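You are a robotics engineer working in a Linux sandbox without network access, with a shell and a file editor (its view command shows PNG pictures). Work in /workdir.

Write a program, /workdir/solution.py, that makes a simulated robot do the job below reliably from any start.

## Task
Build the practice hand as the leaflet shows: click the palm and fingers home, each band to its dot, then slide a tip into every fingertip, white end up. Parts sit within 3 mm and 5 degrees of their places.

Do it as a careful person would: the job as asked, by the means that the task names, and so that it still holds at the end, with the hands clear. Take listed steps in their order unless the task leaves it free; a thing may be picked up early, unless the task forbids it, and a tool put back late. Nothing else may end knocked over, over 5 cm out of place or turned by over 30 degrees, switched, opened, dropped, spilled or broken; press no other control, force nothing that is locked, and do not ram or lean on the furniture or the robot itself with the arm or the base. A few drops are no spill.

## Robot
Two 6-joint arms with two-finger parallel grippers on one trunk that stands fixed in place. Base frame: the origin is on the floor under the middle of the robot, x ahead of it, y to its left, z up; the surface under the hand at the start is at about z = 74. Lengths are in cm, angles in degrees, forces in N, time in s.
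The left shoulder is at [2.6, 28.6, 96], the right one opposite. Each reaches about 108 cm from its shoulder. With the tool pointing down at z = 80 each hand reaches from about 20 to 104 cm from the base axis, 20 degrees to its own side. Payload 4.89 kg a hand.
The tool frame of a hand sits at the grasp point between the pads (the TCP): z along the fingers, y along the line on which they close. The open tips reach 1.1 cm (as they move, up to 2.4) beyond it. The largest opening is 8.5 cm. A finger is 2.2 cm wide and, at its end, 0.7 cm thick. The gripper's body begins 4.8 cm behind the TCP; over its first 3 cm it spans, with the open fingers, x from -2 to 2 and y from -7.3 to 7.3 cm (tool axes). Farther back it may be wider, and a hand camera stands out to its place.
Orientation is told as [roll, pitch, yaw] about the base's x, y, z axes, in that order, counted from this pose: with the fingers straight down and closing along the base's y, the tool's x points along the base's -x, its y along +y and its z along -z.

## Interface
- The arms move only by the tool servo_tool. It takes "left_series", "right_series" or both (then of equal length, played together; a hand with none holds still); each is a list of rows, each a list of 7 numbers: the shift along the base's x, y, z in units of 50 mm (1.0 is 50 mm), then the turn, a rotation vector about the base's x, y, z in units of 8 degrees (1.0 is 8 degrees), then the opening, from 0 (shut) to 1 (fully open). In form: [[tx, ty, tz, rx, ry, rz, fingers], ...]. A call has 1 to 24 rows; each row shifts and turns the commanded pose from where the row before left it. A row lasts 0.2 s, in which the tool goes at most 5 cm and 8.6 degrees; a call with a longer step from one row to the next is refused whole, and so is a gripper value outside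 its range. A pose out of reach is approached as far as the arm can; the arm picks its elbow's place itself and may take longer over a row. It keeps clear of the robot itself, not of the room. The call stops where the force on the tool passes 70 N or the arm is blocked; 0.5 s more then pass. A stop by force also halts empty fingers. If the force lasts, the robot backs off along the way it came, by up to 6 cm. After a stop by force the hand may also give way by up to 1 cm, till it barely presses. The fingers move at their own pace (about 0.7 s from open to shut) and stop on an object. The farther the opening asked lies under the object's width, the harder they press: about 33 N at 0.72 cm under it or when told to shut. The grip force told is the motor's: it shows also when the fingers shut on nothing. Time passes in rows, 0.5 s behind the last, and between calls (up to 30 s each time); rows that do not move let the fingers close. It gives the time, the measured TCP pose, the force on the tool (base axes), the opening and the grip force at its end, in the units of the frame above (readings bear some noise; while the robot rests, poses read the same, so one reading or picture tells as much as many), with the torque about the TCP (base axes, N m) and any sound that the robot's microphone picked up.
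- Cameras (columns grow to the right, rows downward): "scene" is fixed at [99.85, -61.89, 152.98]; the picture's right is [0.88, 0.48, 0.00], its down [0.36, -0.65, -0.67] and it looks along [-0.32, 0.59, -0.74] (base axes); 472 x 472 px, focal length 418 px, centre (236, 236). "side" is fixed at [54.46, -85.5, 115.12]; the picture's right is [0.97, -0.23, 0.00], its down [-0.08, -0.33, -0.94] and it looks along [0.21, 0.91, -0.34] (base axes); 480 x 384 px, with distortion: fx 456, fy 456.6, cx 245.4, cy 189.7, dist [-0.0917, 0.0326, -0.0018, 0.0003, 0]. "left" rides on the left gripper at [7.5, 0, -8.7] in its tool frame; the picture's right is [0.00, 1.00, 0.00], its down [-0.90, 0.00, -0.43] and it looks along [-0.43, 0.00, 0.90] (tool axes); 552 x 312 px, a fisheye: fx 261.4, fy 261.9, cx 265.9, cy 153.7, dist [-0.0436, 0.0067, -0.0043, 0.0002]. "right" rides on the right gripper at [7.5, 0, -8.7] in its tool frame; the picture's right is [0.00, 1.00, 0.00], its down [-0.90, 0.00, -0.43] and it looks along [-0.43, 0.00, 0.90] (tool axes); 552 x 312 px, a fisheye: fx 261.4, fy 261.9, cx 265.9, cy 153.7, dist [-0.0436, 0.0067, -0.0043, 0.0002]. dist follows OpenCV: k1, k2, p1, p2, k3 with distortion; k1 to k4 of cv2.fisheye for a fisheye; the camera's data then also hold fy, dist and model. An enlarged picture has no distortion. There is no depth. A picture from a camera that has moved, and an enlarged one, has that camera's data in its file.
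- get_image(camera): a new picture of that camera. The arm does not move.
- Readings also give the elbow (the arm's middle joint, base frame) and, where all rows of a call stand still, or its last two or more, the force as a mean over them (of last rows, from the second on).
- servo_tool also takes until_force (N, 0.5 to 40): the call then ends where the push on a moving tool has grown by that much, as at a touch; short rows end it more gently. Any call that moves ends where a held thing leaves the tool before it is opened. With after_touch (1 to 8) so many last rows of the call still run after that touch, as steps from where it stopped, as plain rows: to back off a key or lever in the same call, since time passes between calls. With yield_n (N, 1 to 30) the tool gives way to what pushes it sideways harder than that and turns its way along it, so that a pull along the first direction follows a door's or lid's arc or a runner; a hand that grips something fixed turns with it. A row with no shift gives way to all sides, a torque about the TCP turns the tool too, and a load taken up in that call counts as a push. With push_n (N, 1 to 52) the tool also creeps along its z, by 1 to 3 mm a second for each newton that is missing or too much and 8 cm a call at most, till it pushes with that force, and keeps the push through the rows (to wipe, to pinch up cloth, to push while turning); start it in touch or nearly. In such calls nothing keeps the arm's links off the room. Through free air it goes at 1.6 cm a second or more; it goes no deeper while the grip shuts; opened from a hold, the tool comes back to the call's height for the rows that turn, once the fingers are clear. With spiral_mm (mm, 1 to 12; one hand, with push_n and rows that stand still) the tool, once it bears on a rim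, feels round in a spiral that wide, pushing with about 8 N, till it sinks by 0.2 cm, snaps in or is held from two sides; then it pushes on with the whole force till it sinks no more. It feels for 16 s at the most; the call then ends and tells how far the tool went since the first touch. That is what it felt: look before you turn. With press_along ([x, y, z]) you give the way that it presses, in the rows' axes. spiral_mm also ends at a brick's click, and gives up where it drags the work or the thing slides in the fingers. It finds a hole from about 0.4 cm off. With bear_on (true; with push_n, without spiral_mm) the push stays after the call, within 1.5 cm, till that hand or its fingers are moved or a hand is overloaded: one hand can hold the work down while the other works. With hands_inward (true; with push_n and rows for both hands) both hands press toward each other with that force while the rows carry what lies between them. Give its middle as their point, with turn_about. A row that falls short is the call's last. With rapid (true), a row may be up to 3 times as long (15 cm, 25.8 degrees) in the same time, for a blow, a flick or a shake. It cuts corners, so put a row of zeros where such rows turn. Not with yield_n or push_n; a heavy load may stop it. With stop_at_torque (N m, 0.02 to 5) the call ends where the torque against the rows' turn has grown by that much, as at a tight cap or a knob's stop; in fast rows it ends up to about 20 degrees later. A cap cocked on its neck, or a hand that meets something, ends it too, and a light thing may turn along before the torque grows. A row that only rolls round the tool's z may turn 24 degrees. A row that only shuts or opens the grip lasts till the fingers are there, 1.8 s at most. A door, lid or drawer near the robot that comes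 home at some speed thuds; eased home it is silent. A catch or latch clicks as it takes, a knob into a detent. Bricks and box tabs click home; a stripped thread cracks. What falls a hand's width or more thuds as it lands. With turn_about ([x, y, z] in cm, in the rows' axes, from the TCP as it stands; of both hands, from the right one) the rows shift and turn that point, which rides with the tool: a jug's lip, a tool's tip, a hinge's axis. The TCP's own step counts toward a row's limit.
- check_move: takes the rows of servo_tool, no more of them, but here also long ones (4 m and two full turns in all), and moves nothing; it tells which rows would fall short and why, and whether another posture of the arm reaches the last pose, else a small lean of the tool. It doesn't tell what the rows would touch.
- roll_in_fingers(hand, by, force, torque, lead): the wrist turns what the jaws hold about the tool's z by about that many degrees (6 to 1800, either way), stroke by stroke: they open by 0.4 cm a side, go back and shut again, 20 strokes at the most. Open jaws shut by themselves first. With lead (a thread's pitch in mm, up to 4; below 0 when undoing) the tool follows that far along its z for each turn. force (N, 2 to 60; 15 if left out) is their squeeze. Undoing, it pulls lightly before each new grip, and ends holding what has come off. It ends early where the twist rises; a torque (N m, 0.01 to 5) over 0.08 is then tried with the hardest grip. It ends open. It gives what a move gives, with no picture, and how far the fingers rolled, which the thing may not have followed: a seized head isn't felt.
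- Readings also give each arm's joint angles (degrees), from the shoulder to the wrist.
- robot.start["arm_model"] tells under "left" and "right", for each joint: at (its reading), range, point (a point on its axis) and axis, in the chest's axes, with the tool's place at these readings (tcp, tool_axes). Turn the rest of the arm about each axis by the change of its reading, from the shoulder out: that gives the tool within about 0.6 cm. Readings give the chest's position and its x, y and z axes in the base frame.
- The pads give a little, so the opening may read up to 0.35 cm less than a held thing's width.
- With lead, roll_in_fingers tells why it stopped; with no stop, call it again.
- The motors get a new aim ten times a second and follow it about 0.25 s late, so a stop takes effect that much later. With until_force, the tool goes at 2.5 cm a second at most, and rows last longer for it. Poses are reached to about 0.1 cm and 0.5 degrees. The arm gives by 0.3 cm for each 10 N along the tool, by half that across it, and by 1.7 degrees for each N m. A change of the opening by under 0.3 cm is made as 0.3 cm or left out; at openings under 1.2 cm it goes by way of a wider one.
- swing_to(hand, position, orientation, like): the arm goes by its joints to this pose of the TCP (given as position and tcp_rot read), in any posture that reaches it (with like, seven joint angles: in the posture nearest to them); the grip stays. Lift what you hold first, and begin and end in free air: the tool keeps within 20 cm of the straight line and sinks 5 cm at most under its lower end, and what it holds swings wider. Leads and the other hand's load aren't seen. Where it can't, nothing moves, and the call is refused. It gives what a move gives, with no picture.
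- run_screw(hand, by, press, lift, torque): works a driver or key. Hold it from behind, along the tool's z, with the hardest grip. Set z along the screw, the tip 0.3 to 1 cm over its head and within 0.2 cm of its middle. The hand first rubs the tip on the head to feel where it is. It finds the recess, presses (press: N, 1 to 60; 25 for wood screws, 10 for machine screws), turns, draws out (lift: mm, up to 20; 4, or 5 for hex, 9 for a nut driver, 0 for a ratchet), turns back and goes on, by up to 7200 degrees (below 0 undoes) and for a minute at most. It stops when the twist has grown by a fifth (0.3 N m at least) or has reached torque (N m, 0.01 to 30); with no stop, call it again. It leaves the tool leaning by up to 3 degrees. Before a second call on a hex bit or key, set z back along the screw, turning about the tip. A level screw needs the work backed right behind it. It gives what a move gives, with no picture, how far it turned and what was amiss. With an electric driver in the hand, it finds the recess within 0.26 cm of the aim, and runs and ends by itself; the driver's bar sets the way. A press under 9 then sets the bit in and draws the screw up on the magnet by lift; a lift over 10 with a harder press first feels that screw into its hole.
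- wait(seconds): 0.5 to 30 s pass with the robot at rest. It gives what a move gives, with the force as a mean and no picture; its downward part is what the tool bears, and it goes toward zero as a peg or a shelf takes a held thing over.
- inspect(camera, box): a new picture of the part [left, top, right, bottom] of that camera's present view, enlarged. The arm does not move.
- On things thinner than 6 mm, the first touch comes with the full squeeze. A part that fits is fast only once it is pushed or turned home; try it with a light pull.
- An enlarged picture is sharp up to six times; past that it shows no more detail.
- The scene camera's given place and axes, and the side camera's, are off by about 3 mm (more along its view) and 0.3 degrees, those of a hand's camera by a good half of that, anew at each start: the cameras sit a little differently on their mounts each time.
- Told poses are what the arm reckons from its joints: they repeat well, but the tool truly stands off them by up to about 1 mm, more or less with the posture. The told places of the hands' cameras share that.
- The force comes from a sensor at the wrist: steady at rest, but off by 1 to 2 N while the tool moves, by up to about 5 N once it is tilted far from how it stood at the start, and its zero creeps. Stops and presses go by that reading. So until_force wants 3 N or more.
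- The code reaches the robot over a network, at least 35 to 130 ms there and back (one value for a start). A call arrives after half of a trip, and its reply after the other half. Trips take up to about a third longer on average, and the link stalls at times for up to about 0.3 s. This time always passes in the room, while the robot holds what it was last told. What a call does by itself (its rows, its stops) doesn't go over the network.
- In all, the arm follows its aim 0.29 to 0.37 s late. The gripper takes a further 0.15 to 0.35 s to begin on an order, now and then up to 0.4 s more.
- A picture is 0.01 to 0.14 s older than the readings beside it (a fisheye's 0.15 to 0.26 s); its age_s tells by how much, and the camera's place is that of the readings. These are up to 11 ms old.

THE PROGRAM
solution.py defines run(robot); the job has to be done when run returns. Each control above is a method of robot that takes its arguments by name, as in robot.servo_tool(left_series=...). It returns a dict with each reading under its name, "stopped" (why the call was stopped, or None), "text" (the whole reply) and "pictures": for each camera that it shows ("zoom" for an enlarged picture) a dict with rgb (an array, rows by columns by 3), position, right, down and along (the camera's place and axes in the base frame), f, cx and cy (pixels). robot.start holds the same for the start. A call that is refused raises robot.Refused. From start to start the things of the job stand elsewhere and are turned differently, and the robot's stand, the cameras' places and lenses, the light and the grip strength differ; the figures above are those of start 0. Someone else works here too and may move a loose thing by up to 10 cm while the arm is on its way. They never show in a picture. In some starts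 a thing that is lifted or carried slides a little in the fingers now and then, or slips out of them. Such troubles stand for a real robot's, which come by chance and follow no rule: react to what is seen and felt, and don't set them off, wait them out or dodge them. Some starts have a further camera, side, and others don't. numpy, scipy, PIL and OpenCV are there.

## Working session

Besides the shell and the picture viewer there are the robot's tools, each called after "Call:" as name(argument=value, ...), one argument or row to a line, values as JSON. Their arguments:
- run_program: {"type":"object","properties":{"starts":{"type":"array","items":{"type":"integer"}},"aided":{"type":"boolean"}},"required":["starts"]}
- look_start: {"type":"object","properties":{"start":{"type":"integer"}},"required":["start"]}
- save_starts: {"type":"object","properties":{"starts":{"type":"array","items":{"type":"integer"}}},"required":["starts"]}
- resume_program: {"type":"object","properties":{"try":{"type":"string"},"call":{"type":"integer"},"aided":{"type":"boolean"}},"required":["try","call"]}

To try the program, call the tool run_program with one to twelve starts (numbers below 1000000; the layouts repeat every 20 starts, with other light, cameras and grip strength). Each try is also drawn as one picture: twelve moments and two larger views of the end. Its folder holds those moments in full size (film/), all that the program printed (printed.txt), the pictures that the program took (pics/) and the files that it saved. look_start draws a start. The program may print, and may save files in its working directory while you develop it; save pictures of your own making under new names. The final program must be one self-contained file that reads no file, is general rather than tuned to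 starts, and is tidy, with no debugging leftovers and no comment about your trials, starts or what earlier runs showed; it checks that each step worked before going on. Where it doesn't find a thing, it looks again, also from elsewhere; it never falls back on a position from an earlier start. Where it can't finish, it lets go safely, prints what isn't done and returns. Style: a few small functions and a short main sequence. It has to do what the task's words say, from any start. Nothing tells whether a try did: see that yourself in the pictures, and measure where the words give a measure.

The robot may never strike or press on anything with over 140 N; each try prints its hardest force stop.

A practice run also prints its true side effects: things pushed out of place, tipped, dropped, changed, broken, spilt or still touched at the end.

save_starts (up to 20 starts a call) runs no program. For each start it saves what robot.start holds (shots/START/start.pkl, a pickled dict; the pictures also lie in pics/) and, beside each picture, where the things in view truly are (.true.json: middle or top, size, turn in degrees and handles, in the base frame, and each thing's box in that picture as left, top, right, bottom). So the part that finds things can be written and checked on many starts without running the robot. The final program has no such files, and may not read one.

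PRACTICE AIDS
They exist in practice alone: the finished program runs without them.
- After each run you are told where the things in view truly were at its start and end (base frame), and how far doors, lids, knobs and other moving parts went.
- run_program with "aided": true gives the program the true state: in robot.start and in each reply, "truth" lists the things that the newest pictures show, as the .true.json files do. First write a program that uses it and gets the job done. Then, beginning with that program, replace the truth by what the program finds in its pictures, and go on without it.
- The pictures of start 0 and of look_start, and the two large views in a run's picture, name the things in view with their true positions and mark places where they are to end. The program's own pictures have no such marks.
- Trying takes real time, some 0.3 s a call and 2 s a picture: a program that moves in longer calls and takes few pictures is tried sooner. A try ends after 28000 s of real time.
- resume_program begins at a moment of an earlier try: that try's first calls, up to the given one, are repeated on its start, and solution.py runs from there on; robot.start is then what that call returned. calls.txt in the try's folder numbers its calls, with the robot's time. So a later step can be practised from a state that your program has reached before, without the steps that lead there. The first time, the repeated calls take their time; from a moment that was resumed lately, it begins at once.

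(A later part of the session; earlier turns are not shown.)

Call:
run_program(
  starts=[170,171,172,173,174,175,176,177,178,179],
)

```text
start 170: the program ran to its end; ended at 1194 s after 601 calls; force stops 0; side effects: none; picture: runs/046_start170/film.png
truly, at the start (base frame, cm): hand stand middle [73.3, -1.0, 77.1], turned -90.0 degrees; gold wrist cuff middle [77.8, 44.7, 75.1], turned 158.0 degrees; long french tip middle [72.1, -20.8, 77.0], turned -95.0 degrees; long french tip middle [71.6, -25.8, 77.0], turned -95.0 degrees; long french tip middle [71.3, -30.7, 77.0], turned -95.0 degrees; long french tip middle [70.9, -35.7, 77.0], turned -95.0 degrees; long french tip middle [70.3, -40.7, 77.0], turned -95.0 degrees; practice palm middle [80.0, 27.7, 76.5], turned -158.0 degrees; practice thumb middle [59.9, 18.6, 75.8], turned -169.0 degrees; index finger middle [63.8, 18.2, 79.4], turned -90.0 degrees; middle finger middle [63.8, 23.2, 79.8], turned -90.0 degrees; ring finger middle [63.8, 38.2, 79.5], turned -90.0 degrees; little finger middle [63.8, 28.2, 78.7], turned -90.0 degrees; right practice hand parts board middle [71.3, -30.7, 75.1], turned -95.0 degrees; left practice hand parts board middle [69.3, 28.2, 75.3], turned -90.0 degrees
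truly, at the end (base frame, cm): hand stand middle [73.3, -1.0, 77.1], turned -90.0 degrees; gold wrist cuff middle [73.3, -1.0, 76.7], turned -90.0 degrees; long french tip middle [73.0, 0.1, 95.5], turned -89.0 degrees; long french tip middle [73.0, -2.1, 94.9], turned -90.0 degrees; long french tip middle [73.0, 2.3, 94.7], turned -90.0 degrees; long french tip middle [73.0, -4.3, 93.3], turned -90.0 degrees; long french tip middle [73.0, 4.8, 88.5], turned -90.0 degrees; practice palm middle [73.3, 0.3, 82.7], turned -90.0 degrees; practice thumb middle [73.3, 4.8, 85.2], turned -90.0 degrees; index finger middle [73.3, 2.3, 90.6], turned -90.0 degrees; middle finger middle [73.3, 0.1, 91.0], turned -90.0 degrees; ring finger middle [73.3, -2.1, 90.7], turned -90.0 degrees; little finger middle [73.3, -4.3, 89.9], turned -90.0 degrees; left practice hand parts board middle [69.4, 28.2, 75.3], turned -90.0 degrees; right practice hand parts board middle [71.3, -30.7, 75.1], turned -95.0 degrees

start 171: the program ran to its end; ended at 1093 s after 563 calls; force stops 0; side effects: none; picture: runs/046_start171/film.png
truly, at the start (base frame, cm): hand stand middle [58.3, -1.0, 77.1], turned -90.0 degrees; gold wrist cuff middle [61.5, 41.0, 75.9], turned 17.0 degrees; long french tip middle [58.5, -20.9, 77.0], turned -86.0 degrees; long french tip middle [58.8, -25.9, 77.0], turned -86.0 degrees; long french tip middle [59.3, -30.9, 77.0], turned -86.0 degrees; long french tip middle [59.7, -35.9, 77.0], turned -86.0 degrees; long french tip middle [59.9, -40.9, 77.0], turned -86.0 degrees; practice palm middle [61.9, 20.6, 76.5], turned -74.0 degrees; practice thumb middle [44.3, 40.0, 75.8], turned 75.0 degrees; index finger middle [48.8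, 18.2, 79.4], turned -90.0 degrees; middle finger middle [48.8, 23.2, 79.8], turned -90.0 degrees; ring finger middle [48.8, 38.2, 79.5], turned -90.0 degrees; little finger middle [48.8, 28.2, 78.7], turned -90.0 degrees; right practice hand parts board middle [59.2, -30.9, 75.1], turned -86.0 degrees; left practice hand parts board middle [54.3, 28.2, 75.3], turned -90.0 degrees
truly, at the end (base frame, cm): hand stand middle [58.3, -1.0, 77.1], turned -90.0 degrees; gold wrist cuff middle [58.3, -1.0, 76.7], turned -90.0 degrees; long french tip middle [58.0, 0.1, 95.5], turned -89.0 degrees; long french tip middle [58.0, -2.1, 94.9], turned -90.0 degrees; long french tip middle [58.0, 2.3, 94.7], turned -90.0 degrees; long french tip middle [58.0, -4.3, 93.3], turned -90.0 degrees; long french tip middle [58.0, 4.8, 88.5], turned -90.0 degrees; practice palm middle [58.3, 0.3, 82.7], turned -90.0 degrees; practice thumb middle [58.3, 4.8, 85.2], turned -90.0 degrees; index finger middle [58.3, 2.3, 90.6], turned -91.0 degrees; middle finger middle [58.3, 0.1, 91.0], turned -89.0 degrees; ring finger middle [58.3, -2.1, 90.7], turned -91.0 degrees; little finger middle [58.3, -4.3, 89.9], turned -90.0 degrees; left practice hand parts board middle [54.3, 28.2, 75.3], turned -90.0 degrees; right practice hand parts board middle [59.0, -30.9, 75.1], turned -86.0 degrees

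start 172: the program ran to its end; ended at 1093 s after 567 calls; force stops 0; side effects: none; picture: runs/046_start172/film.png
truly, at the start (base frame, cm): hand stand middle [63.3, 14.0, 77.1], turned -90.0 degrees; gold wrist cuff middle [68.4, 52.3, 75.9], turned 83.0 degrees; long french tip middle [50.8, -3.6, 77.0], turned -75.0 degrees; long french tip middle [52.1, -8.4, 77.0], turned -75.0 degrees; long french tip middle [53.5, -13.2, 77.0], turned -75.0 degrees; long french tip middle [54.8, -18.1, 77.0], turned -75.0 degrees; long french tip middle [55.9, -23.0, 77.0], turned -75.0 degrees; practice palm middle [69.9, 44.4, 76.3], turned 19.0 degrees; practice thumb middle [45.8, 43.8, 75.0], turned 154.0 degrees; index finger middle [54.7, 33.6, 79.4], turned -84.0 degrees; middle finger middle [54.2, 38.6, 79.8], turned -84.0 degrees; ring finger middle [52.7, 53.5, 79.5], turned -84.0 degrees; little finger middle [53.7, 43.5, 78.7], turned -84.0 degrees; right practice hand parts board middle [53.4, -13.3, 75.1], turned -75.0 degrees; left practice hand parts board middle [59.2, 44.1, 75.3], turned -84.0 degrees
truly, at the end (base frame, cm): hand stand middle [63.3, 14.0, 77.1], turned -90.0 degrees; gold wrist cuff middle [63.3, 14.0, 76.7], turned -90.0 degrees; long french tip middle [63.0, 15.1, 95.5], turned -90.0 degrees; long french tip middle [63.0, 12.9, 94.9], turned -89.0 degrees; long french tip middle [63.0, 17.3, 94.7], turned -90.0 degrees; long french tip middle [63.0, 10.7, 93.3], turned -90.0 degrees; long french tip middle [63.0, 19.8, 88.5], turned -90.0 degrees; practice palm middle [63.3, 15.3, 82.7], turned -90.0 degrees; practice thumb middle [63.3, 19.8, 85.2], turned -89.0 degrees; index finger middle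 [63.3, 17.3, 90.6], turned -90.0 degrees; middle finger middle [63.3, 15.1, 91.0], turned -90.0 degrees; ring finger middle [63.3, 12.9, 90.7], turned -90.0 degrees; little finger middle [63.3, 10.7, 89.9], turned -90.0 degrees; left practice hand parts board middle [59.2, 44.1, 75.3], turned -84.0 degrees; right practice hand parts board middle [53.0, -13.4, 75.1], turned -76.0 degrees

start 173: the program ran to its end; ended at 4925 s after 2800 calls; force stops 0; side effects: none; picture: runs/046_start173/film.png
truly, at the start (base frame, cm): hand stand middle [73.3, -1.0, 77.1], turned -90.0 degrees; gold wrist cuff middle [72.3, 44.0, 75.1], turned 2.0 degrees; long french tip middle [74.9, -21.0, 77.0], turned -102.0 degrees; long french tip middle [73.9, -25.9, 77.0], turned -102.0 degrees; long french tip middle [73.1, -30.8, 77.0], turned -102.0 degrees; long french tip middle [72.1, -35.7, 77.0], turned -102.0 degrees; long french tip middle [70.9, -40.6, 77.0], turned -102.0 degrees; practice palm middle [77.6, 25.4, 79.7], turned -26.0 degrees; practice thumb middle [60.1, 26.1, 75.8], turned -82.0 degrees; index finger middle [63.8, 18.2, 79.4], turned -90.0 degrees; middle finger middle [63.8, 23.2, 79.8], turned -90.0 degrees; ring finger middle [63.8, 38.2, 79.5], turned -90.0 degrees; little finger middle [63.8, 28.2, 78.7], turned -90.0 degrees; left practice hand parts board middle [69.3, 28.2, 75.3], turned -90.0 degrees; right practice hand parts board middle [73.0, -30.8, 75.1], turned -102.0 degrees
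truly, at the end (base frame, cm): hand stand middle [73.2, -0.9, 77.1], turned -88.0 degrees; gold wrist cuff middle [73.2, -0.9, 76.7], turned -88.0 degrees; long french tip middle [74.9, -21.0, 77.0], turned -102.0 degrees; long french tip middle [73.9, -25.9, 77.0], turned -102.0 degrees; long french tip middle [73.1, -30.8, 77.0], turned -102.0 degrees; long french tip middle [72.1, -35.7, 77.0], turned -102.0 degrees; long french tip middle [70.9, -40.6, 77.0], turned -102.0 degrees; practice palm middle [73.2, 0.3, 82.7], turned -88.0 degrees; practice thumb middle [73.0, 4.9, 85.2], turned -88.0 degrees; index finger middle [73.1, 2.4, 90.6], turned -91.0 degrees; middle finger middle [73.2, 0.2, 91.0], turned -90.0 degrees; ring finger middle [73.2, -2.0, 90.7], turned -90.0 degrees; little finger middle [63.9, 28.6, 78.7], turned -91.0 degrees; left practice hand parts board middle [69.4, 28.5, 75.3], turned -91.0 degrees; right practice hand parts board middle [73.0, -30.8, 75.1], turned -102.0 degrees
index: the palm is not where it was
middle: the palm is not where it was
ring: the palm is not where it was
ring: it is not to be seen
ring: it is not to be seen
ring: it is not to be seen
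ring: it is not to be seen
ring: it is not to be seen
ring: it is not to be seen
ring: it is not to be seen
ring: it is not to be seen
ring: it is not to be seen
ring: it is not to be seen
ring: it is not to be seen
ring: it is not to be seen
ring: it is not to be seen
ring: it is not to be seen
the ring could not be put in; not done: ring, little, tip 1, tip 2, tip 3, tip 4, tip 5

start 174: the program ran to its end; ended at 1247 s after 613 calls; force stops 0; side effects: none; picture: runs/046_start174/film.png
truly, at the start (base frame, cm): hand stand middle [63.3, 9.0, 77.1], turned -90.0 degrees; gold wrist cuff middle [69.4, 53.9, 75.5], turned -124.0 degrees; long french tip middle [64.9, -10.3, 77.0], turned -95.0 degrees; long french tip middle [64.4, -15.3, 77.0], turned -95.0 degrees; long french tip middle [64.2, -20.3, 77.0], turned -95.0 degrees; long french tip middle [63.7, -25.3, 77.0], turned -95.0 degrees; long french tip middle [63.2, -30.2, 77.0], turned -95.0 degrees; practice palm middle [66.0, 40.0, 76.5], turned -14.0 degrees; practice thumb middle [48.3, 51.8, 75.0], turned 177.0 degrees; index finger middle [53.8, 28.2, 79.4], turned -90.0 degrees; middle finger middle [53.8, 33.2, 79.8], turned -90.0 degrees; ring finger middle [53.8, 48.2, 79.5], turned -90.0 degrees; little finger middle [53.8, 38.2, 78.7], turned -90.0 degrees; left practice hand parts board middle [59.3, 38.2, 75.3], turned -90.0 degrees; right practice hand parts board middle [64.1, -20.3, 75.1], turned -95.0 degrees
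truly, at the end (base frame, cm): hand stand middle [63.3, 9.0, 77.1], turned -90.0 degrees; gold wrist cuff middle [63.3, 9.0, 76.7], turned -89.0 degrees; long french tip middle [63.0, 10.1, 95.5], turned -89.0 degrees; long french tip middle [63.0, 7.9, 94.9], turned -89.0 degrees; long french tip middle [63.0, 12.3, 94.7], turned -90.0 degrees; long french tip middle [63.0, 5.7, 93.3], turned -90.0 degrees; long french tip middle [63.0, 14.8, 88.5], turned -90.0 degrees; practice palm middle [63.3, 10.3, 82.7], turned -90.0 degrees; practice thumb middle [63.3, 14.8, 85.2], turned -90.0 degrees; index finger middle [63.3, 12.3, 90.6], turned -91.0 degrees; middle finger middle [63.3, 10.1, 91.0], turned -90.0 degrees; ring finger middle [63.3, 7.9, 90.7], turned -90.0 degrees; little finger middle [63.3, 5.7, 89.9], turned -90.0 degrees; left practice hand parts board middle [59.3, 38.2, 75.3], turned -90.0 degrees; right practice hand parts board middle [63.6, -20.3, 75.1], turned -95.0 degrees

start 175: the program ran to its end; ended at 520 s after 243 calls; force stops 0; side effects: none; picture: runs/046_start175/film.png
truly, at the start (base frame, cm): hand stand middle [73.3, -1.0, 77.1], turned -90.0 degrees; gold wrist cuff middle [76.2, 44.6, 75.1], turned -116.0 degrees; long french tip middle [61.7, -20.0, 77.0], turned -84.0 degrees; long french tip middle [62.2, -24.9, 77.0], turned -84.0 degrees; long french tip middle [62.8, -29.9, 77.0], turned -84.0 degrees; long french tip middle [63.4, -34.9, 77.0], turned -84.0 degrees; long french tip middle [63.7, -39.9, 77.0], turned -84.0 degrees; practice palm middle [74.8, 19.5, 76.5], turned -101.0 degrees; practice thumb middle [52.5, 21.6, 75.0], turned -23.0 degrees; index finger middle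 [63.8, 18.2, 79.4], turned -90.0 degrees; middle finger middle [63.8, 23.2, 79.8], turned -90.0 degrees; ring finger middle [63.8, 38.2, 79.5], turned -90.0 degrees; little finger middle [63.8, 28.2, 78.7], turned -90.0 degrees; right practice hand parts board middle [62.8, -29.9, 75.1], turned -84.0 degrees; left practice hand parts board middle [69.3, 28.2, 75.3], turned -90.0 degrees
truly, at the end (base frame, cm): hand stand middle [73.3, -1.0, 77.1], turned -90.0 degrees; gold wrist cuff middle [73.3, -1.0, 76.7], turned -89.0 degrees; long french tip middle [61.7, -20.0, 77.0], turned -84.0 degrees; long french tip middle [62.2, -24.9, 77.0], turned -84.0 degrees; long french tip middle [62.8, -29.9, 77.0], turned -84.0 degrees; long french tip middle [63.4, -34.9, 77.0], turned -84.0 degrees; long french tip middle [63.7, -39.9, 77.0], turned -84.0 degrees; practice palm middle [73.3, 0.3, 82.7], turned -90.0 degrees; practice thumb middle [60.8, 6.2, 75.0], turned 0.0 degrees; index finger middle [63.8, 18.2, 79.4], turned -90.0 degrees; middle finger middle [63.8, 23.2, 79.8], turned -90.0 degrees; ring finger middle [63.8, 38.2, 79.5], turned -90.0 degrees; little finger middle [63.8, 28.2, 78.7], turned -90.0 degrees; right practice hand parts board middle [62.8, -29.9, 75.1], turned -84.0 degrees; left practice hand parts board middle [69.3, 28.2, 75.3], turned -90.0 degrees
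thumb: the right hand did not get to its place (it fell short)
thumb: the right hand did not get to its place (it fell short)
thumb: the right hand did not get to its place (it fell short)
thumb: the right hand did not get to its place (it fell short)
thumb: the right hand did not get to its place (it fell short)
thumb: the right hand did not get to its place (it fell short)
thumb: the right hand did not get to its place (it fell short)
thumb: the right hand did not get to its place (it fell short)
thumb: the right hand did not get to its place (it fell short)
thumb: the right hand did not get to its place (it fell short)
thumb: the right hand did not get to its place (it fell short)
thumb: the right hand did not get to its place (it fell short)
thumb: the right hand did not get to its place (it fell short)
thumb: the right hand did not get to its place (it fell short)
thumb: the right hand did not get to its place (it fell short)
the thumb could not be put in; not done: thumb, index, middle, ring, little, tip 1, tip 2, tip 3, tip 4, tip 5
the right hand did not get to its place (it fell short)

start 176: the program ran to its end; ended at 1052 s after 560 calls; force stops 0; side effects: none; picture: runs/046_start176/film.png
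truly, at the start (base frame, cm): hand stand middle [68.3, 4.0, 77.1], turned -90.0 degrees; gold wrist cuff middle [74.1, 32.1, 75.9], turned -16.0 degrees; long french tip middle [60.7, -15.7, 77.0], turned -63.0 degrees; long french tip middle [62.9, -20.2, 77.0], turned -63.0 degrees; long french tip middle [65.3, -24.6, 77.0], turned -63.0 degrees; long french tip middle [67.5, -29.1, 77.0], turned -63.0 degrees; long french tip middle [69.7, -33.6, 77.0], turned -63.0 degrees; practice palm middle [74.3, 23.7, 76.5], turned 17.0 degrees; practice thumb middle [51.8, 36.1, 75.0], turned -137.0 degrees; index finger middle [60.2, 23.8, 79.4], turned -87.0 degrees; middle finger middle [60.0, 28.8, 79.8], turned -87.0 degrees; ring finger middle [59.1, 43.7, 79.5], turned -87.0 degrees; little finger middle [59.7, 33.7, 78.7], turned -87.0 degrees; right practice hand parts board middle [65.2, -24.6, 75.1], turned -63.0 degrees; left practice hand parts board middle [65.2, 34.1, 75.3], turned -87.0 degrees; practice hand leaflet middle [100.8, -4.3, 87.3], turned -86.0 degrees
truly, at the end (base frame, cm): hand stand middle [68.3, 4.0, 77.1], turned -90.0 degrees; gold wrist cuff middle [68.3, 4.0, 76.7], turned -90.0 degrees; long french tip middle [68.0, 5.1, 95.5], turned -89.0 degrees; long french tip middle [68.0, 2.9, 94.9], turned -90.0 degrees; long french tip middle [68.0, 7.3, 94.7], turned -90.0 degrees; long french tip middle [68.0, 0.7, 93.3], turned -90.0 degrees; long french tip middle [68.0, 9.8, 88.5], turned -90.0 degrees; practice palm middle [68.3, 5.3, 82.7], turned -90.0 degrees; practice thumb middle [68.3, 9.8, 85.2], turned -90.0 degrees; index finger middle [68.3, 7.3, 90.6], turned -92.0 degrees; middle finger middle [68.3, 5.1, 91.0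], turned -90.0 degrees; ring finger middle [68.3, 2.9, 90.7], turned -89.0 degrees; little finger middle [68.3, 0.7, 89.9], turned -90.0 degrees; left practice hand parts board middle [65.2, 34.1, 75.3], turned -87.0 degrees; right practice hand parts board middle [65.0, -24.8, 75.1], turned -64.0 degrees

start 177: the program ran to its end; ended at 1024 s after 545 calls; force stops 0; side effects: none; picture: runs/046_start177/film.png
truly, at the start (base frame, cm): hand stand middle [63.3, 9.0, 77.1], turned -90.0 degrees; gold wrist cuff middle [64.3, 48.4, 75.9], turned 58.0 degrees; long french tip middle [60.3, -9.5, 77.0], turned -75.0 degrees; long french tip middle [61.6, -14.4, 77.0], turned -75.0 degrees; long french tip middle [63.1, -19.2, 77.0], turned -75.0 degrees; long french tip middle [64.4, -24.0, 77.0], turned -75.0 degrees; long french tip middle [65.5, -28.8, 77.0], turned -75.0 degrees; practice palm middle [66.0, 37.5, 79.7], turned 156.0 degrees; practice thumb middle [47.7, 33.4, 75.1], turned 98.0 degrees; index finger middle [54.8, 27.3, 79.4], turned -92.0 degrees; middle finger middle [55.0, 32.3, 79.8], turned -92.0 degrees; ring finger middle [55.7, 47.3, 79.5], turned -92.0 degrees; little finger middle [55.2, 37.3, 78.7], turned -92.0 degrees; left practice hand parts board middle [60.7, 37.1, 75.3], turned -92.0 degrees; right practice hand parts board middle [63.0, -19.2, 75.1], turned -75.0 degrees; practice hand leaflet middle [98.2, 14.2, 87.3], turned -97.0 degrees
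truly, at the end (base frame, cm): hand stand middle [63.3, 9.0, 77.1], turned -90.0 degrees; gold wrist cuff middle [63.3, 9.0, 76.7], turned -90.0 degrees; long french tip middle [63.0, 10.1, 95.5], turned -90.0 degrees; long french tip middle [63.0, 7.9, 94.9], turned -90.0 degrees; long french tip middle [63.0, 12.3, 94.7], turned -90.0 degrees; long french tip middle [63.0, 5.7, 93.3], turned -90.0 degrees; long french tip middle [63.0, 14.8, 88.5], turned -90.0 degrees; practice palm middle [63.3, 10.3, 82.7], turned -90.0 degrees; practice thumb middle [63.3, 14.8, 85.2], turned -90.0 degrees; index finger middle [63.3, 12.3, 90.6], turned -90.0 degrees; middle finger middle [63.3, 10.1, 91.0], turned -90.0 degrees; ring finger middle [63.3, 7.9, 90.7], turned -91.0 degrees; little finger middle [63.3, 5.7, 89.9], turned -91.0 degrees; left practice hand parts board middle [60.7, 37.1, 75.3], turned -92.0 degrees; right practice hand parts board middle [62.8, -19.2, 75.1], turned -74.0 degrees

start 178: the program ran to its end; ended at 1398 s after 719 calls; force stops 0; side effects: none; picture: runs/046_start178/film.png
truly, at the start (base frame, cm): hand stand middle [73.3, -1.0, 77.1], turned -90.0 degrees; gold wrist cuff middle [80.0, 38.5, 75.9], turned 110.0 degrees; long french tip middle [69.1, -20.4, 77.0], turned -85.0 degrees; long french tip middle [69.5, -25.3, 77.0], turned -85.0 degrees; long french tip middle [70.0, -30.3, 77.0], turned -85.0 degrees; long french tip middle [70.4, -35.3, 77.0], turned -85.0 degrees; long french tip middle [70.7, -40.3, 77.0], turned -85.0 degrees; practice palm middle [81.9, 23.9, 76.3], turned -100.0 degrees; practice thumb middle [61.0, 40.0, 75.8], turned 38.0 degrees; index finger middle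 [65.4, 17.7, 79.4], turned -88.0 degrees; middle finger middle [65.2, 22.7, 79.8], turned -88.0 degrees; ring finger middle [64.8, 37.7, 79.5], turned -88.0 degrees; little finger middle [65.1, 27.7, 78.7], turned -88.0 degrees; left practice hand parts board middle [70.6, 27.9, 75.3], turned -88.0 degrees; right practice hand parts board middle [69.9, -30.3, 75.1], turned -85.0 degrees
truly, at the end (base frame, cm): hand stand middle [73.3, -1.0, 77.1], turned -90.0 degrees; gold wrist cuff middle [73.3, -1.0, 76.7], turned -90.0 degrees; long french tip middle [72.9, 4.8, 88.5], turned -91.0 degrees; long french tip middle [73.0, -2.1, 94.9], turned -90.0 degrees; long french tip middle [73.0, 2.3, 94.7], turned -90.0 degrees; long french tip middle [72.9, -4.2, 93.3], turned -90.0 degrees; long french tip middle [73.0, 0.1, 95.5], turned 90.0 degrees; practice palm middle [73.3, 0.3, 82.7], turned -90.0 degrees; practice thumb middle [73.3, 4.8, 85.2], turned -91.0 degrees; index finger middle [73.3, 2.3, 90.6], turned -90.0 degrees; middle finger middle [73.3, 0.1, 91.0], turned -90.0 degrees; ring finger middle [73.3, -2.1, 90.7], turned -91.0 degrees; little finger middle [73.3, -4.3, 89.9], turned -90.0 degrees; right practice hand parts board middle [69.6, -30.4, 75.1], turned -86.0 degrees; left practice hand parts board middle [70.6, 27.9, 75.3], turned -88.0 degrees
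tip 2: the right hand did not get to its place (stopped in row 12 (right hand): the held thing left the tool; the commanded pose is now the measured one)
tip 5: it has slipped out

start 179: the program ran to its end; ended at 1534 s after 763 calls; force stops 0; side effects: none; picture: runs/046_start179/film.png
truly, at the start (base frame, cm): hand stand middle [68.3, -1.0, 77.1], turned -90.0 degrees; gold wrist cuff middle [74.0, 43.7, 75.5], turned -74.0 degrees; long french tip middle [57.5, -20.0, 77.0], turned -67.0 degrees; long french tip middle [59.4, -24.6, 77.0], turned -67.0 degrees; long french tip middle [61.5, -29.2, 77.0], turned -67.0 degrees; long french tip middle [63.4, -33.8, 77.0], turned -67.0 degrees; long french tip middle [65.2, -38.5, 77.0], turned -67.0 degrees; practice palm middle [76.4, 27.6, 76.1], turned -158.0 degrees; practice thumb middle [51.2, 24.8, 75.3], turned -114.0 degrees; index finger middle [58.8, 18.2, 79.4], turned -90.0 degrees; middle finger middle [58.8, 23.2, 79.8], turned -90.0 degrees; ring finger middle [58.8, 38.2, 79.5], turned -90.0 degrees; little finger middle [58.8, 28.2, 78.7], turned -90.0 degrees; right practice hand parts board middle [61.4, -29.2, 75.1], turned -67.0 degrees; left practice hand parts board middle [64.3, 28.2, 75.3], turned -90.0 degrees
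truly, at the end (base frame, cm): hand stand middle [68.3, -1.0, 77.1], turned -90.0 degrees; gold wrist cuff middle [68.3, -1.0, 76.7], turned -90.0 degrees; long french tip middle [68.0, -2.1, 94.9], turned -90.0 degrees; long french tip middle [68.0, 0.1, 95.5], turned -90.0 degrees; long french tip middle [68.0, 2.3, 94.7], turned -90.0 degrees; long french tip middle [68.0, -4.3, 93.3], turned -90.0 degrees; long french tip middle [68.0, 4.8, 88.5], turned -90.0 degrees; practice palm middle [68.3, 0.3, 82.7], turned -90.0 degrees; practice thumb middle [68.3, 4.8, 85.2], turned -90.0 degrees; index finger middle [68.3, 2.3, 90.6], turned -90.0 degrees; middle finger middle [68.3, 0.1, 91.0], turned -90.0 degrees; ring finger middle [68.3, -2.1, 90.7], turned -90.0 degrees; little finger middle [68.3, -4.3, 89.9], turned -90.0 degrees; right practice hand parts board middle [61.3, -29.5, 75.1], turned -67.0 degrees; left practice hand parts board middle [64.4, 28.5, 75.3], turned -91.0 degrees
cuff: the left hand did not get to its place (stopped in row 23 (left hand): the held thing left the tool; the commanded pose is now the measured one)
tip 4: the right hand did not get to its place (stopped in row 15 (right hand): the held thing left the tool; the commanded pose is now the measured one)
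tip 4: the right hand did not get to its place (stopped in row 4 (right hand): the held thing left the tool; the commanded pose is now the measured one)
```

```bash
cd /workdir; ls runs/046_start175 | head; sed -n 135,200p runs/046_start175/calls.txt | cut -c1-220
```

```text
calls.txt
film
film.png
pics
printed.txt
solution.py
135 267.3 s servo_tool
136 269.7 s servo_tool
137 270.8 s wait
138 270.9 s inspect
139 276.5 s servo_tool
140 277.6 s servo_tool
141 283.7 s servo_tool
142 289.2 s servo_tool
143 293.9 s servo_tool
144 297.8 s servo_tool
145 298.9 s wait
146 300.0 s wait
147 300.1 s inspect
148 300.2 s inspect
149 302.4 s servo_tool
150 307.3 s servo_tool
151 308.4 s wait
152 308.4 s inspect
153 308.5 s inspect
154 314.8 s servo_tool
155 317.1 s servo_tool
156 319.5 s servo_tool
157 321.8 s servo_tool
158 324.1 s servo_tool
159 326.1 s servo_tool
160 327.1 s wait
161 327.2 s inspect
162 327.3 s inspect
163 332.0 s servo_tool
164 334.5 s servo_tool
165 335.6 s wait
166 335.7 s inspect
167 341.3 s servo_tool
168 343.2 s servo_tool
169 344.4 s wait
170 344.5 s inspect
171 349.1 s servo_tool
172 350.2 s wait
173 350.3 s inspect
174 367.2 s servo_tool
175 370.0 s servo_tool
176 371.1 s wait
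177 371.1 s inspect
178 372.6 s servo_tool
179 375.7 s servo_tool
180 377.5 s servo_tool
181 379.6 s servo_tool
182 380.7 s wait
183 381.7 s wait
184 381.8 s inspect
185 395.2 s servo_tool
186 400.1 s servo_tool
187 401.2 s wait
188 401.3 s inspect
189 402.7 s servo_tool
190 407.4 s servo_tool
191 408.5 s wait
192 408.6 s inspect
193 408.7 s inspect
194 411.3 s servo_tool
195 414.4 s servo_tool
196 416.2 s servo_tool
197 417.7 s servo_tool
198 420.2 s servo_tool
199 421.3 s wait
200 421.4 s inspect
```

```bash
cd /workdir/dev; cat p3_arm.py p4_bench.py
```

```text
# ---------------------------------------------------------------- arms

JOINT_LIMITS = np.array([[-100, 100], [-60, 100], [14, 160], [-60, 265], [22, 158], [-172, 172]])
WIDEST, TABLE = 8.5, 74.0  # the jaws' largest opening, the table's height


class Trouble(Exception):
    """A step did not work."""


def pad_reach(opening):
    """How far the pads reach beyond the TCP."""
    return 2.33 - 1.25 * (max(opening - 0.6, 0) / 7.9) ** 2.2


def hand_boxes(opening, shut_to=None):
    """The gripper as boxes (low corner, high corner) in the tool frame, with what its pads sweep as they shut."""
    shut_to = opening if shut_to is None else shut_to
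    side, end, far = opening / 2, pad_reach(opening), pad_reach(shut_to)
    finger = np.array([[[-1.1, shut_to / 2, end - 3.75], [1.1, side + 0.7, far]],
                       [[-0.75, side + 0.7, end - 3.75], [0.75, side + 1.35, far - 0.6]],
                       [[-1.4, shut_to / 2 + 0.1, end - 5.3], [1.4, side + 3.1, far - 3.75]],
                       [[-1.85, side, end - 7], [1.85, min(side + 4.3, 7.3), far - 5.3]]])
    body = [[[-2, -4.1, -9.6], [2, 4.1, -4.8]], [[-1.85, -7.3, -9.6], [1.85, 7.3, end - 7]],
            [[-3.8, -3.8, -28], [3.8, 3.8, -9.6]], [[-5.2, -1.6, -12.3], [9.3, 1.6, -7.9]]]
    return np.r_[finger, np.sort(finger * [1, -1, 1], axis=1), body]


def box_points(boxes, steps=2):
    """A lattice of points through each box."""
    lattice = np.array(list(itertools.product(np.linspace(0, 1, steps), repeat=3)))
    return boxes[:, :1] + lattice * (boxes[:, 1:] - boxes[:, :1])


def box_gap(boxes, T, points):
    """How far the nearest of the points is from boxes at pose T (below 0: inside), 5 at the most."""
    local = apply(inverse(T), points)
    local = local[((local > boxes.min((0, 1)) - 5) & (local < boxes.max((0, 1)) + 5)).all(1)].T
    outside = np.maximum(boxes[:, 0, :, None] - local, local - boxes[:, 1, :, None]).max(1)
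    return float(outside.min(initial=5))


class Arm:
    """One arm: its readings, its reach, its moves and its camera."""

    def __init__(self, robot, side):
        self.robot, self.side = robot, side
        self.outward = 1 if side == "left" else -1
        model = robot.start["arm_model"][side]
        self.turning = [i for i, axis in enumerate(model["axis"]) if any(axis)]
        self.chest = pose(np.array(robot.start["chest axes"]).T, robot.start["chest position"])
        self.home, self.pivots, self.axes = (np.array(model[k])[self.turning] for k in ("at", "point", "axis"))
        self.home_tool = pose(np.array(model["tool_axes"]).T, model["tcp"])
        self.parking = shift(45, 42 * self.outward, TABLE + 29) @ DOWN
        self.bias = np.zeros(3)  # brings this arm's readings in line with the other's
        self.lens_error, self.cast = np.eye(4), np.ones(3)
        self.holds = None  # the name of the part in the jaws
        self.in_hand, self.width = None, 0.0  # its pose in the tool frame, and its width between the pads
        self.heard = ""
        self.note(robot.start)
        self.grip = self.opening
        self.lens = robot.start["pictures"][side]
        self.mount = inverse(self.tool) @ camera_pose(self.lens)

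    def note(self, reply):
        rpy = Rotation.from_euler("xyz", reply[self.side + "_tcp_rot"], degrees=True)
        self.tool = pose(rpy.as_matrix(), reply[self.side + "_position"] + self.bias) @ DOWN
        self.joints = np.array(reply[self.side + "_joint angles"])[self.turning]
        self.opening = reply[self.side + "_opening"]
        self.force = np.array(reply[self.side + "_ft_force"])
        self.heard += reply.get("text", "").partition("heard:")[2]
        self.reply = reply

    def chain(self, joints):
        """The tool's pose and each joint's place and axis at these joint angles."""
        T, places, axes = self.chest, [], []
        for change, pivot, axis in zip(np.radians(joints - self.home), self.pivots, self.axes):
            places.append(apply(T, pivot))
            axes.append(T[:3, :3] @ axis)
            R = cv2.Rodrigues(axis * change)[0]
            T = T @ pose(R, pivot - R @ pivot)
        return T @ self.home_tool, np.array(places), np.array(axes)

    def spine(self, joints):
        """Points along the forearm and the wrist."""
        T, places, _ = self.chain(joints)
        corners = [*places[2:5], apply(T, [0, 0, -24.2]), places[5]]
        return np.concatenate([np.linspace(a, b, int(size(b - a) / 3) + 2) for a, b in zip(corners, corners[1:])])

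    def posture(self, target):
        """Joint angles that give the target pose well within the joints' limits, or None."""
        joints = self.home.copy()
        for _ in range(50):
            T, places, axes = self.chain(joints)
            step, spin = gap(T, target)
            if size(step) < 0.02 and size(spin) < 0.05:
                joints[5] = (joints[5] + 180) % 360 - 180
                return joints if ((joints > JOINT_LIMITS[:, 0]) & (joints < JOINT_LIMITS[:, 1])).all() else None
            J = np.c_[np.radians(np.cross(axes, T[:3, 3] - places)), axes].T
            change = np.linalg.solve(J.T @ J + 1e-4 * np.eye(6), J.T @ np.r_[step, spin])
            joints[5] += change[5] / max(1, abs(change[5]) / 90)
            joints[:5] += change[:5] / max(1, abs(change[:5]).max() / 20)
        return None

    def line(self, start, target, pace):
        """Poses on the straight way between two poses; a wide turn goes the way that the joints allow."""
        step, spin = gap(start, target)
        ends = [self.posture(T) for T in (start, target)] if size(spin) > 30 else [None]
        by_joints = all(joints is not None for joints in ends)
        sweep = 1.3 * max(size(spin), abs(ends[1] - ends[0]).max()) if by_joints else size(spin)
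        way = []
        for part in np.linspace(0, 1, int(np.ceil(max(size(step) / pace, sweep / (2 * pace)))) + 1)[1:-1]:
            way.append(nudge(start, part * step, part * spin))
            if by_joints:
                way[-1][:3, :3] = self.chain(ends[0] + part * (ends[1] - ends[0]))[0][:3, :3]
        return way + [target]

    def row(self, step=(0, 0, 0), spin=(0, 0, 0)):
        return np.r_[np.array(step) / 5, np.array(spin) / 8, np.clip(self.grip / WIDEST, 0, 1)].tolist()

    def call(self, control, **arguments):
        try:
            return getattr(self.robot, control)(**arguments)
        except self.robot.Refused as refusal:
            raise Trouble(f"the robot refused: {refusal}") from refusal

    def play(self, rows, **options):
        """Run rows; tells why they were stopped, or None."""
        for i in range(0, len(rows), 24):
            self.note(self.call("servo_tool", **{self.side + "_series": rows[i:i + 24]}, **options))
            if self.reply["stopped"]:
                break
        return self.reply["stopped"]

    def follow(self, way, **options):
        """Go through these poses; a short last row lets the tool land exactly."""
        way = [self.tool, *way]
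        step, spin = gap(way[-1], way[-2])
        last = 1 / max(size(step) / 0.4, size(spin) / 1.5, 1)
        way[-1:-1] = [nudge(way[-1], last * step, last * spin)] if last < 0.6 else []
        return self.play([self.row(*gap(a, b)) for a, b in zip(way, way[1:])], **options)

    def move(self, target, pace=4.0, **options):
        return self.follow(self.line(self.tool, target, pace), **options)

        self.grip = opening
        self.play([self.row()] * 2)

    def rest(self):
        self.note(self.call("wait", seconds=0.5))

    def is_empty(self):
        return self.opening < self.grip + min((self.width - self.grip) / 2, 0.5)

    def boxes(self):
        """The gripper and what it holds."""
        if not self.holds:
            return hand_boxes(self.opening)
        corners = apply(self.in_hand, shape_of(self.holds).corners)
        return np.r_[hand_boxes(self.opening), [[corners.min(0), corners.max(0)]]]

    def load(self):
        """The shape of the held part; the rubber ones give in the grip."""
        shape, tool = shape_of(self.holds), inverse(self.in_hand)
        x, y, z = apply(self.in_hand, shape.skin).T
        between = y[(abs(x) < 1.1) & (abs(z - pad_reach(self.opening) + 1.9) < 1.9)]
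        if self.holds not in RUBBER or len(between) < 5:
            return shape
        return shape.squashed(tool[:3, 3], tool[:3, 1], np.clip((self.opening + 0.05) / np.ptp(between), 0.5, 1))

    def picture(self, point, width):
        """An enlarged picture of about this width round a point."""
        centre = apply(inverse(self.tool @ self.mount), [point])
        u, v = fisheye_pixels(self.lens, centre)[0]
        half = max(22, np.arctan(width / 2 / size(centre)) * self.lens["f"])
        rows, columns = self.lens["rgb"].shape[:2]
        box = np.clip([u - half, v - half, u + half, v + half], 0, [columns, rows] * 2).astype(int)
        if min(box[2:] - box[:2]) < 16:
            raise Trouble("the place to look at is out of the camera's view")
        return self.call("inspect", camera=self.side, box=box.tolist())["pictures"]["zoom"]

    def viewpoint(self, point, bearing, lean, distance):
        """The tool pose whose camera sees the point along a bearing, leaning from straight down."""
        T = turn(Z, bearing) @ turn(Y, 14 - lean) @ DOWN
        return pose(T[:3, :3], point - distance * sight(bearing, lean) - T[:3, :3] @ self.mount[:3, 3])


def sight(bearing, lean):
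    return -(turn(Z, bearing) @ turn(Y, -lean))[:3, 2]


# ---------------------------------------------------------------- the bench: what stands where, and moving among it

BERTH = 2.5  # how far a travelling hand stays from things
WALL_SIDE, WALL_BACK, TABLE_FRONT = 59.5, 55.5, -23.0  # from the stand
LEAFLET = np.mgrid[0:12:2, -26:26:2, 0:28:2].reshape(3, -1).T @ [X, Y, Z + X / 4]  # the space that it may take up


class Bench:
    """Both arms and the things on the table."""

    def __init__(self, robot):
        self.left, self.right = Arm(robot, "left"), Arm(robot, "right")
        self.places = {}  # the poses of the things that are known and not in a hand
        self.built = {}  # the parts that are in place, each with the name of what it sits on
        self.depth = 18.0  # how far behind the stand the leaflet begins at the earliest

    @property
    def centre(self):
        return self.places["stand"][:3, 3]

    def other(self, arm):
        return self.right if arm is self.left else self.left

    def obstacles(self, arm=None, but=()):
        """Points on all known things; for an arm, also on the other hand."""
        points = [apply(T, shape_of(name).skin) for name, T in self.places.items() if name not in but]
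        points.append(LEAFLET + self.centre + self.depth * X if "stand" in self.places else np.zeros((0, 3)))
        if arm:
            points.append(apply(self.other(arm).tool, box_points(self.other(arm).boxes(), 7).reshape(-1, 3)))
        return np.concatenate(points)

    def room(self, boxes, T, points):
        """How far boxes at pose T stay from the points, the table and the walls."""
        corners = apply(T, box_points(boxes)).reshape(-1, 3)
        walls = (self.centre[:2] + [WALL_BACK, WALL_SIDE] - corners[:, :2]).min() if "stand" in self.places else 5
        return min(box_gap(boxes, T, points), corners[:, 2].min() - TABLE, walls)

    def reaches(self, arm, T):
        """Whether an arm can take a pose with its wrist off the wall, the table and the things."""
        joints = arm.posture(T)
        if joints is None:
            return False
        wrist = arm.chain(joints)[1][3:5]
        height = wrist[:, 2].min() - TABLE
        if height < 12 or "stand" in self.places and wrist[:, 1].max() > self.centre[1] + WALL_SIDE - 6.2:
            return False
        return height > 35 or np.linalg.norm(self.obstacles()[::5, None] - wrist, axis=2).min(initial=99) > 9

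    def apart(self, arm, T, other_tool=None):
        """Whether an arm at a pose stays clear of the other arm."""
        other = self.other(arm)
        own, joints = arm.posture(T), other.joints if other_tool is None else other.posture(other_tool)
        return np.linalg.norm(arm.spine(own)[:, None] - other.spine(joints), axis=2).min() > 18

    def route(self, arm, target, pace):
        """The legs of a way to a pose: up, across and down, as high as the things in between ask. Where the arm cannot
        reach so high, the way begins or ends nearer to the robot."""
        boxes, points = arm.boxes(), self.obstacles(arm)
        out, into = (min(0.5, self.room(boxes, T, points)) for T in (arm.tool, target))
        wanted = np.array([out, out, BERTH, into, into])
        needed = np.minimum([out, out, min(out, into), into, into], 0.3)
        best = -np.inf, None
        for backs, rise in itertools.product(itertools.product((0, 8), repeat=2), range(0, 36, 3)):
            height = min(arm.tool[2, 3], target[2, 3]) + rise
            first, last = ([T, shift(-back, 0, 0) @ T, shift(-back, 0, max(0, height - T[2, 3])) @ T]
                           for T, back in zip((arm.tool, target), backs))
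            if all(np.allclose(T, stops[0]) or self.reaches(arm, T) for stops in (first, last) for T in stops[1:]):
                stops = first + last[::-1]
                legs = [[] if np.allclose(a, b) else arm.line(a, b, pace / 2) for a, b in zip(stops, stops[1:])]
                rooms = np.array([min((self.room(boxes, T, points) for T in leg), default=BERTH) for leg in legs])
                if (rooms > needed - 0.15).all() and (rooms - wanted).min() > best[0] + 0.1:
                    best = (rooms - wanted).min(), legs
            if best[0] > -0.15:
                break
        if best[1] is None:
            raise Trouble(f"the {arm.side} hand has no free way")
        return best[1]

    def go(self, arm, target):
        """Take a hand to a pose, round what is in the way."""
        legs = self.route(arm, target, 2.5 if arm.holds else 4.0)
        way = [T for leg in legs if leg for T in [*leg[1:-1:2], leg[-1], leg[-1]]][:-1]
        stopped = way and arm.follow(way)
        step, spin = gap(arm.tool, target)
        if stopped or size(step) > 1 or size(spin) > 4:
            raise Trouble(f"the {arm.side} hand did not get to its place ({stopped or 'it fell short'})")

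    def park(self, arm):
        """Take a hand off to its own side; with a part in it, it stays over the table."""
        place = shift(self.centre + [-8, 20 * arm.outward, 24]) @ DOWN if arm.holds else arm.parking
        if size(gap(arm.tool, place)[0]) > 3:
            self.go(arm, place)

    def view(self, arm, point, width):
        """A picture from where a hand is."""
        picture = arm.picture(point, width)
        hands = np.concatenate([apply(a.tool, box_points(hand_boxes(a.opening)[:9])) for a in (self.left, self.right)])
        eye = np.array(picture["position"])
        blinds = [box for box in hands if size(box.mean(0) - eye) < size(point - eye) + 2]
        return View(picture, shift(arm.bias) @ camera_pose(picture) @ arm.lens_error, arm.cast).without(blinds)

    def aim(self, arm, point, distance, wish, others=(), used=()):
        """Let a hand's camera see a point from the nearest new direction (bearing, lean) to a wish that it can take."""
        directions = [d for d in itertools.product(range(-150, 151, 15), (8, 14, 25, 35, 45, 55, 65))
                      if all(angle(sight(*d), sight(*old)) > 12 for old in used)]
        directions.sort(key=lambda d: angle(sight(*d), sight(*wish)) + 0.2 * abs(d[0] - wish[0]))
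        points = self.obstacles(arm)
        for hiding, direction in itertools.product((others, ()), directions[:70]):
            T = arm.viewpoint(point, *direction, distance)
            if (visible(point + np.outer([-0.6, 0, 0.6], Y), T @ arm.mount, hiding).all() and self.reaches(arm, T)
                    and self.apart(arm, T) and self.room(arm.boxes(), T, points) > 2):
                self.go(arm, T)
                arm.rest()
                return direction
        return None

    def look(self, arm, point, width, distance, wishes, others=()):
        """A picture for each wished direction that a hand can come near to."""
        views, used = [], []
        for wish in wishes:
            direction = self.aim(arm, point, distance, wish, others, used)
            if direction:
                views.append(self.view(arm, point, width))
                used.append(direction)
        if not views:
            raise Trouble(f"the {arm.side} hand cannot look there")
        return views
```

View /workdir/runs/046_start175/film.png

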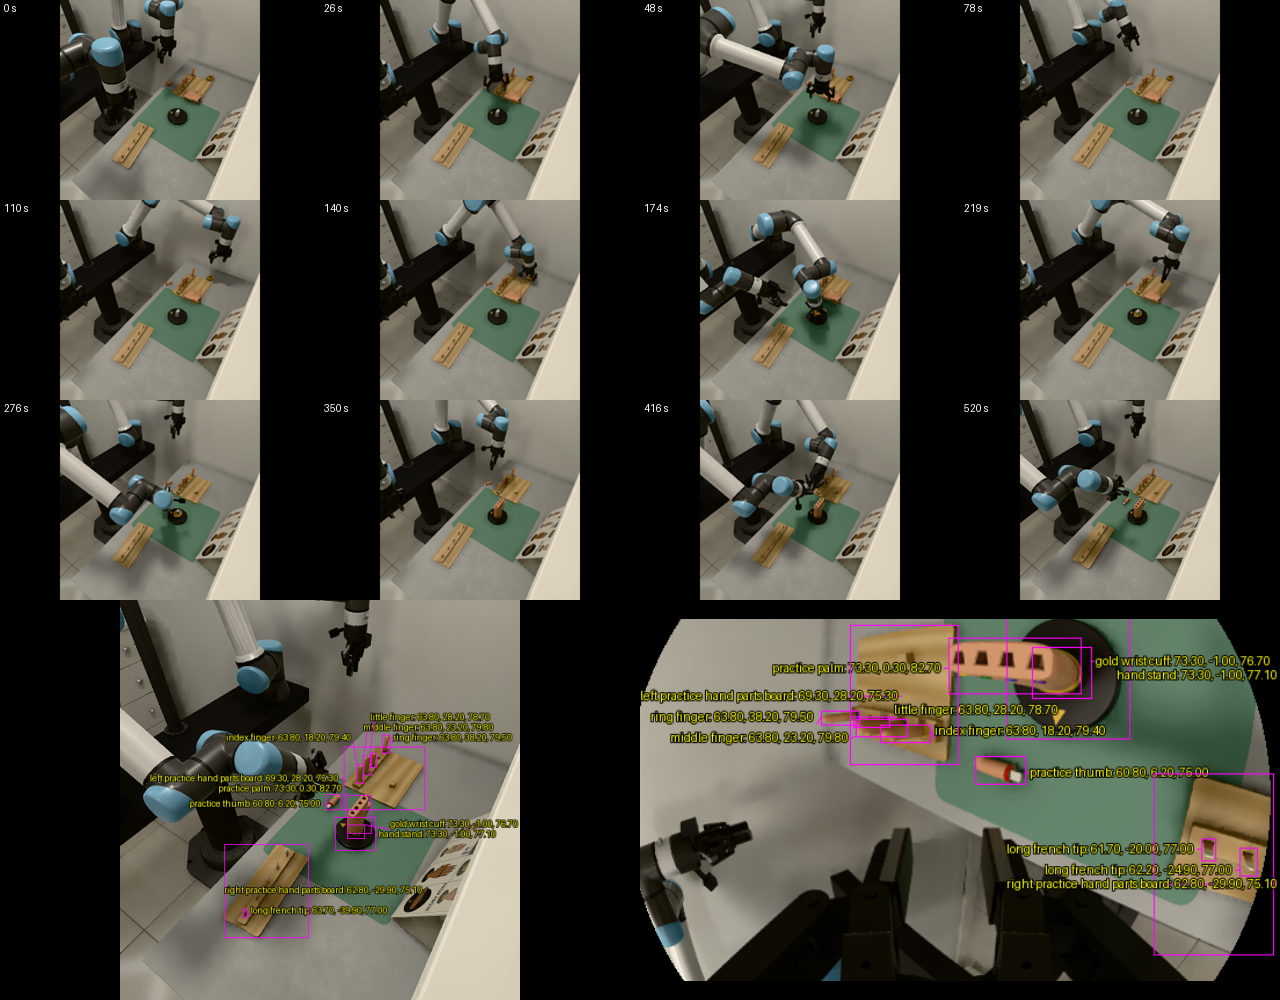

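```bash
cd /workdir; sed -n 200,245p runs/046_start175/calls.txt | tr '\n' ';' | cut -c1-1500; echo; cat dev/dbg.py dev/e4.py dev/mkres.py; ls runs/046_start175/pics | tail -12
```

```text
200 421.4 s inspect;201 429.3 s servo_tool;202 433.9 s servo_tool;203 435.0 s wait;204 435.1 s inspect;205 436.3 s servo_tool;206 439.9 s servo_tool;207 440.9 s wait;208 441.1 s inspect;209 441.1 s inspect;210 445.9 s servo_tool;211 449.1 s servo_tool;212 450.8 s servo_tool;213 452.3 s servo_tool;214 455.0 s servo_tool;215 456.1 s wait;216 456.2 s inspect;217 465.2 s servo_tool;218 466.3 s wait;219 467.3 s servo_tool;220 468.4 s wait;221 469.4 s servo_tool;222 470.5 s wait;223 478.4 s servo_tool;224 483.9 s servo_tool;225 488.9 s servo_tool;226 494.4 s servo_tool;227 498.2 s servo_tool;228 499.9 s servo_tool;229 502.0 s servo_tool;230 507.4 s servo_tool;231 508.4 s servo_tool;232 509.4 s servo_tool;233 510.4 s servo_tool;234 511.4 s servo_tool;235 512.3 s servo_tool;236 513.3 s servo_tool;237 514.3 s servo_tool;238 515.3 s servo_tool;239 516.2 s servo_tool;240 517.2 s servo_tool;241 518.2 s servo_tool;242 519.2 s servo_tool;243 520.2 s servo_tool;



# ================================================================ development hooks
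import pickle, time as _time, traceback
np.set_printoptions(precision=2, suppress=True, linewidth=170)
def rpy(T): return Rotation.from_matrix(T[:3,:3]).as_euler('xyz',degrees=True)
def draw(items, v, name, others=()):
    im = v.image[..., ::-1].clip(0,255).astype(np.uint8).copy(); im[v.open==0]=im[v.open==0]//2+60
    for shape,T in items:
        for p in v.project(outline(shape, T, v, others, False)[0]): cv2.circle(im, tuple(np.round(p * 16).astype(int)), 9, (255, 255, 0), -1, cv2.LINE_AA, 4)
    cv2.imwrite(name+'.jpg',im)
TN={'palm':'practice palm','cuff':'gold wrist cuff','thumb':'practice thumb','stand':'hand stand'}
import sys
CNT=[0]; B=[]
_init=Bench.__init__
def init(self,robot): _init(self,robot); B.append(self)
Bench.__init__=init
_recognise=recognise; _play=Arm.play; _note=Arm.note
def tag(): return '/'.join(f.name for f in traceback.extract_stack() if f.name in('pick','lift','take','check_hold','hand_over','measure','insert','click_home','check_built','recover','put_down','follow_stand','push','examine','survey','verify','seat','press','creep','find_stand','sideways','settle','shove'))
def recognise(shape,starts,views,others=(),*a,**k):
    T,m=_recognise(shape,starts,views,others,*a,**k); t=tag()
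    if T is not None and not('survey' in t or 'find_stand' in t or 'calibrate' in t):
        CNT[0]+=1; d=gap(starts[0]@shift(shape.middle),T@shift(shape.middle))
        print(f'[{CNT[0]}] {t} merit {m:.2f} moved {d[0]} {d[1]}',[a.opening for a in (B[0].left,B[0].right) if a.holds])
        if 'examine' not in t:
            nm={id(v.corners):k for k,v in SHAPES.items()}
            pickle.dump(dict(tag=t,name=nm[id(shape.corners)],squash=(shape.edges,shape.triangles),starts=starts,T=T,merit=m,others=[(nm[id(a.corners)],b) for a,b in others],tools={a.side:(a.tool,a.opening) for a in (B[0].left,B[0].right)},views=[dict(v.__dict__,masks={},image=v.image.round().astype(np.uint8)) for v in views]),open(f'v{CNT[0]:03d}.pkl','wb'))
            for i,v in enumerate(views): draw([(shape,T)],v,f'v{CNT[0]:03d}_{i}',others)
    return T,m
def play(self,rows,**o):
    before=self.tool; r=_play(self,rows,**o)
    if o or r or (not np.any(np.array(rows)[:,:6]) and self.grip==0):
        x=self.reply['text']; extra=' | '.join(l for l in x.split('\n') if not l.startswith(('left_','right_','chest','time','left joints','right joints')))
        print(f"  t{self.reply['time']:.0f} {tag()} {self.side} {len(rows)} {o} went {gap(before,self.tool)[0]} at {self.tool[:3,3]} F {self.force} open {self.opening} {self.reply[self.side+'_gripper_force']} {extra[:200].replace('the force on the tool changed by as much as was asked; the commanded pose now lies on the row','FORCE')}")
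    return r
Arm.play=play

def _tinit(self,*a):
    Exception.__init__(self,*a); b=B[0] if B else None
    if b: pickle.dump(dict(depth=b.depth,places=b.places,built=b.built,arms={x.side:{k:v for k,v in x.__dict__.items() if k not in('robot','lens','reply','set_grip')} for x in (b.left,b.right)}),open(f'state{CNT[0]:03d}.pkl','wb'))
Trouble.__init__=_tinit
_install=install; _run=run
def install(b,n): print('=====',n); return _install(b,n)
class Quiet:
    def __init__(s): s.f=open('log.txt','w')
    def write(s,x): s.f.write(x); s.f.flush()
    def flush(s): pass
def run(robot):
    out=sys.stdout; sys.stdout=Quiet()
    try: _run(robot)
    except Exception: traceback.print_exc(file=sys.stdout)
    sys.stdout=out; L=open('log.txt').read().split('\n')
    print(' | '.join(l[:110] for l in L if l and not l.startswith(('[',' ','=')))[:900], '| built',len(B[0].built))
"""mkres.py RUN STATE body.py : dev build that restores a saved Bench and runs body's main(bench)"""
import sys,base64,pickle,subprocess,glob
run,n,body=sys.argv[1:4]
f=sorted(glob.glob(f'/workdir/runs/{run}/state*.pkl'))[-1] if n=='last' else f'/workdir/runs/{run}/state{int(n):03d}.pkl'
open('/tmp/res.py','w').write(f'''
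import base64
STATE=pickle.loads(base64.b64decode({base64.b64encode(open(f,'rb').read())!r}))
def _run(robot):
    b=Bench.__new__(Bench); B.append(b); b.places,b.built,b.depth=STATE['places'],STATE['built'],STATE.get('depth',18.)
    for side in ('left','right'):
        a=Arm.__new__(Arm); a.__dict__.update(STATE['arms'][side]); a.robot=robot; setattr(b,side,a)
        a.lens=robot.get_image(camera=side)['pictures'][side]; a.rest()
    main(b)
''')
subprocess.run(['./mk.sh','dbg.py','e4.py','/tmp/res.py',body]); print(f)
229_zoom.json
229_zoom.png
237_zoom.json
237_zoom.png
241_zoom.json
241_zoom.png
246_zoom.json
246_zoom.png
247_zoom.json
247_zoom.png
254_zoom.json
254_zoom.png
```

```bash
cd /workdir; cat > solution.py <<'EOF'
def run(robot):
    s=robot.start
    print(s.get('text','')[:1500])
    r=robot.wait(seconds=0.5)
    print(r['text'])
    print(s.get('arm_model',{}).get('right'))
    for row in ([0,0,1,0,0,0,0],[-1,0,0,0,0,0,0],[0,-1,0,0,0,0,0],[1,0,0,0,0,0,0]):
        print(row, robot.check_move(right_series=[row]*3)['text'][:500])
EOF
```

```text
(no output)
```

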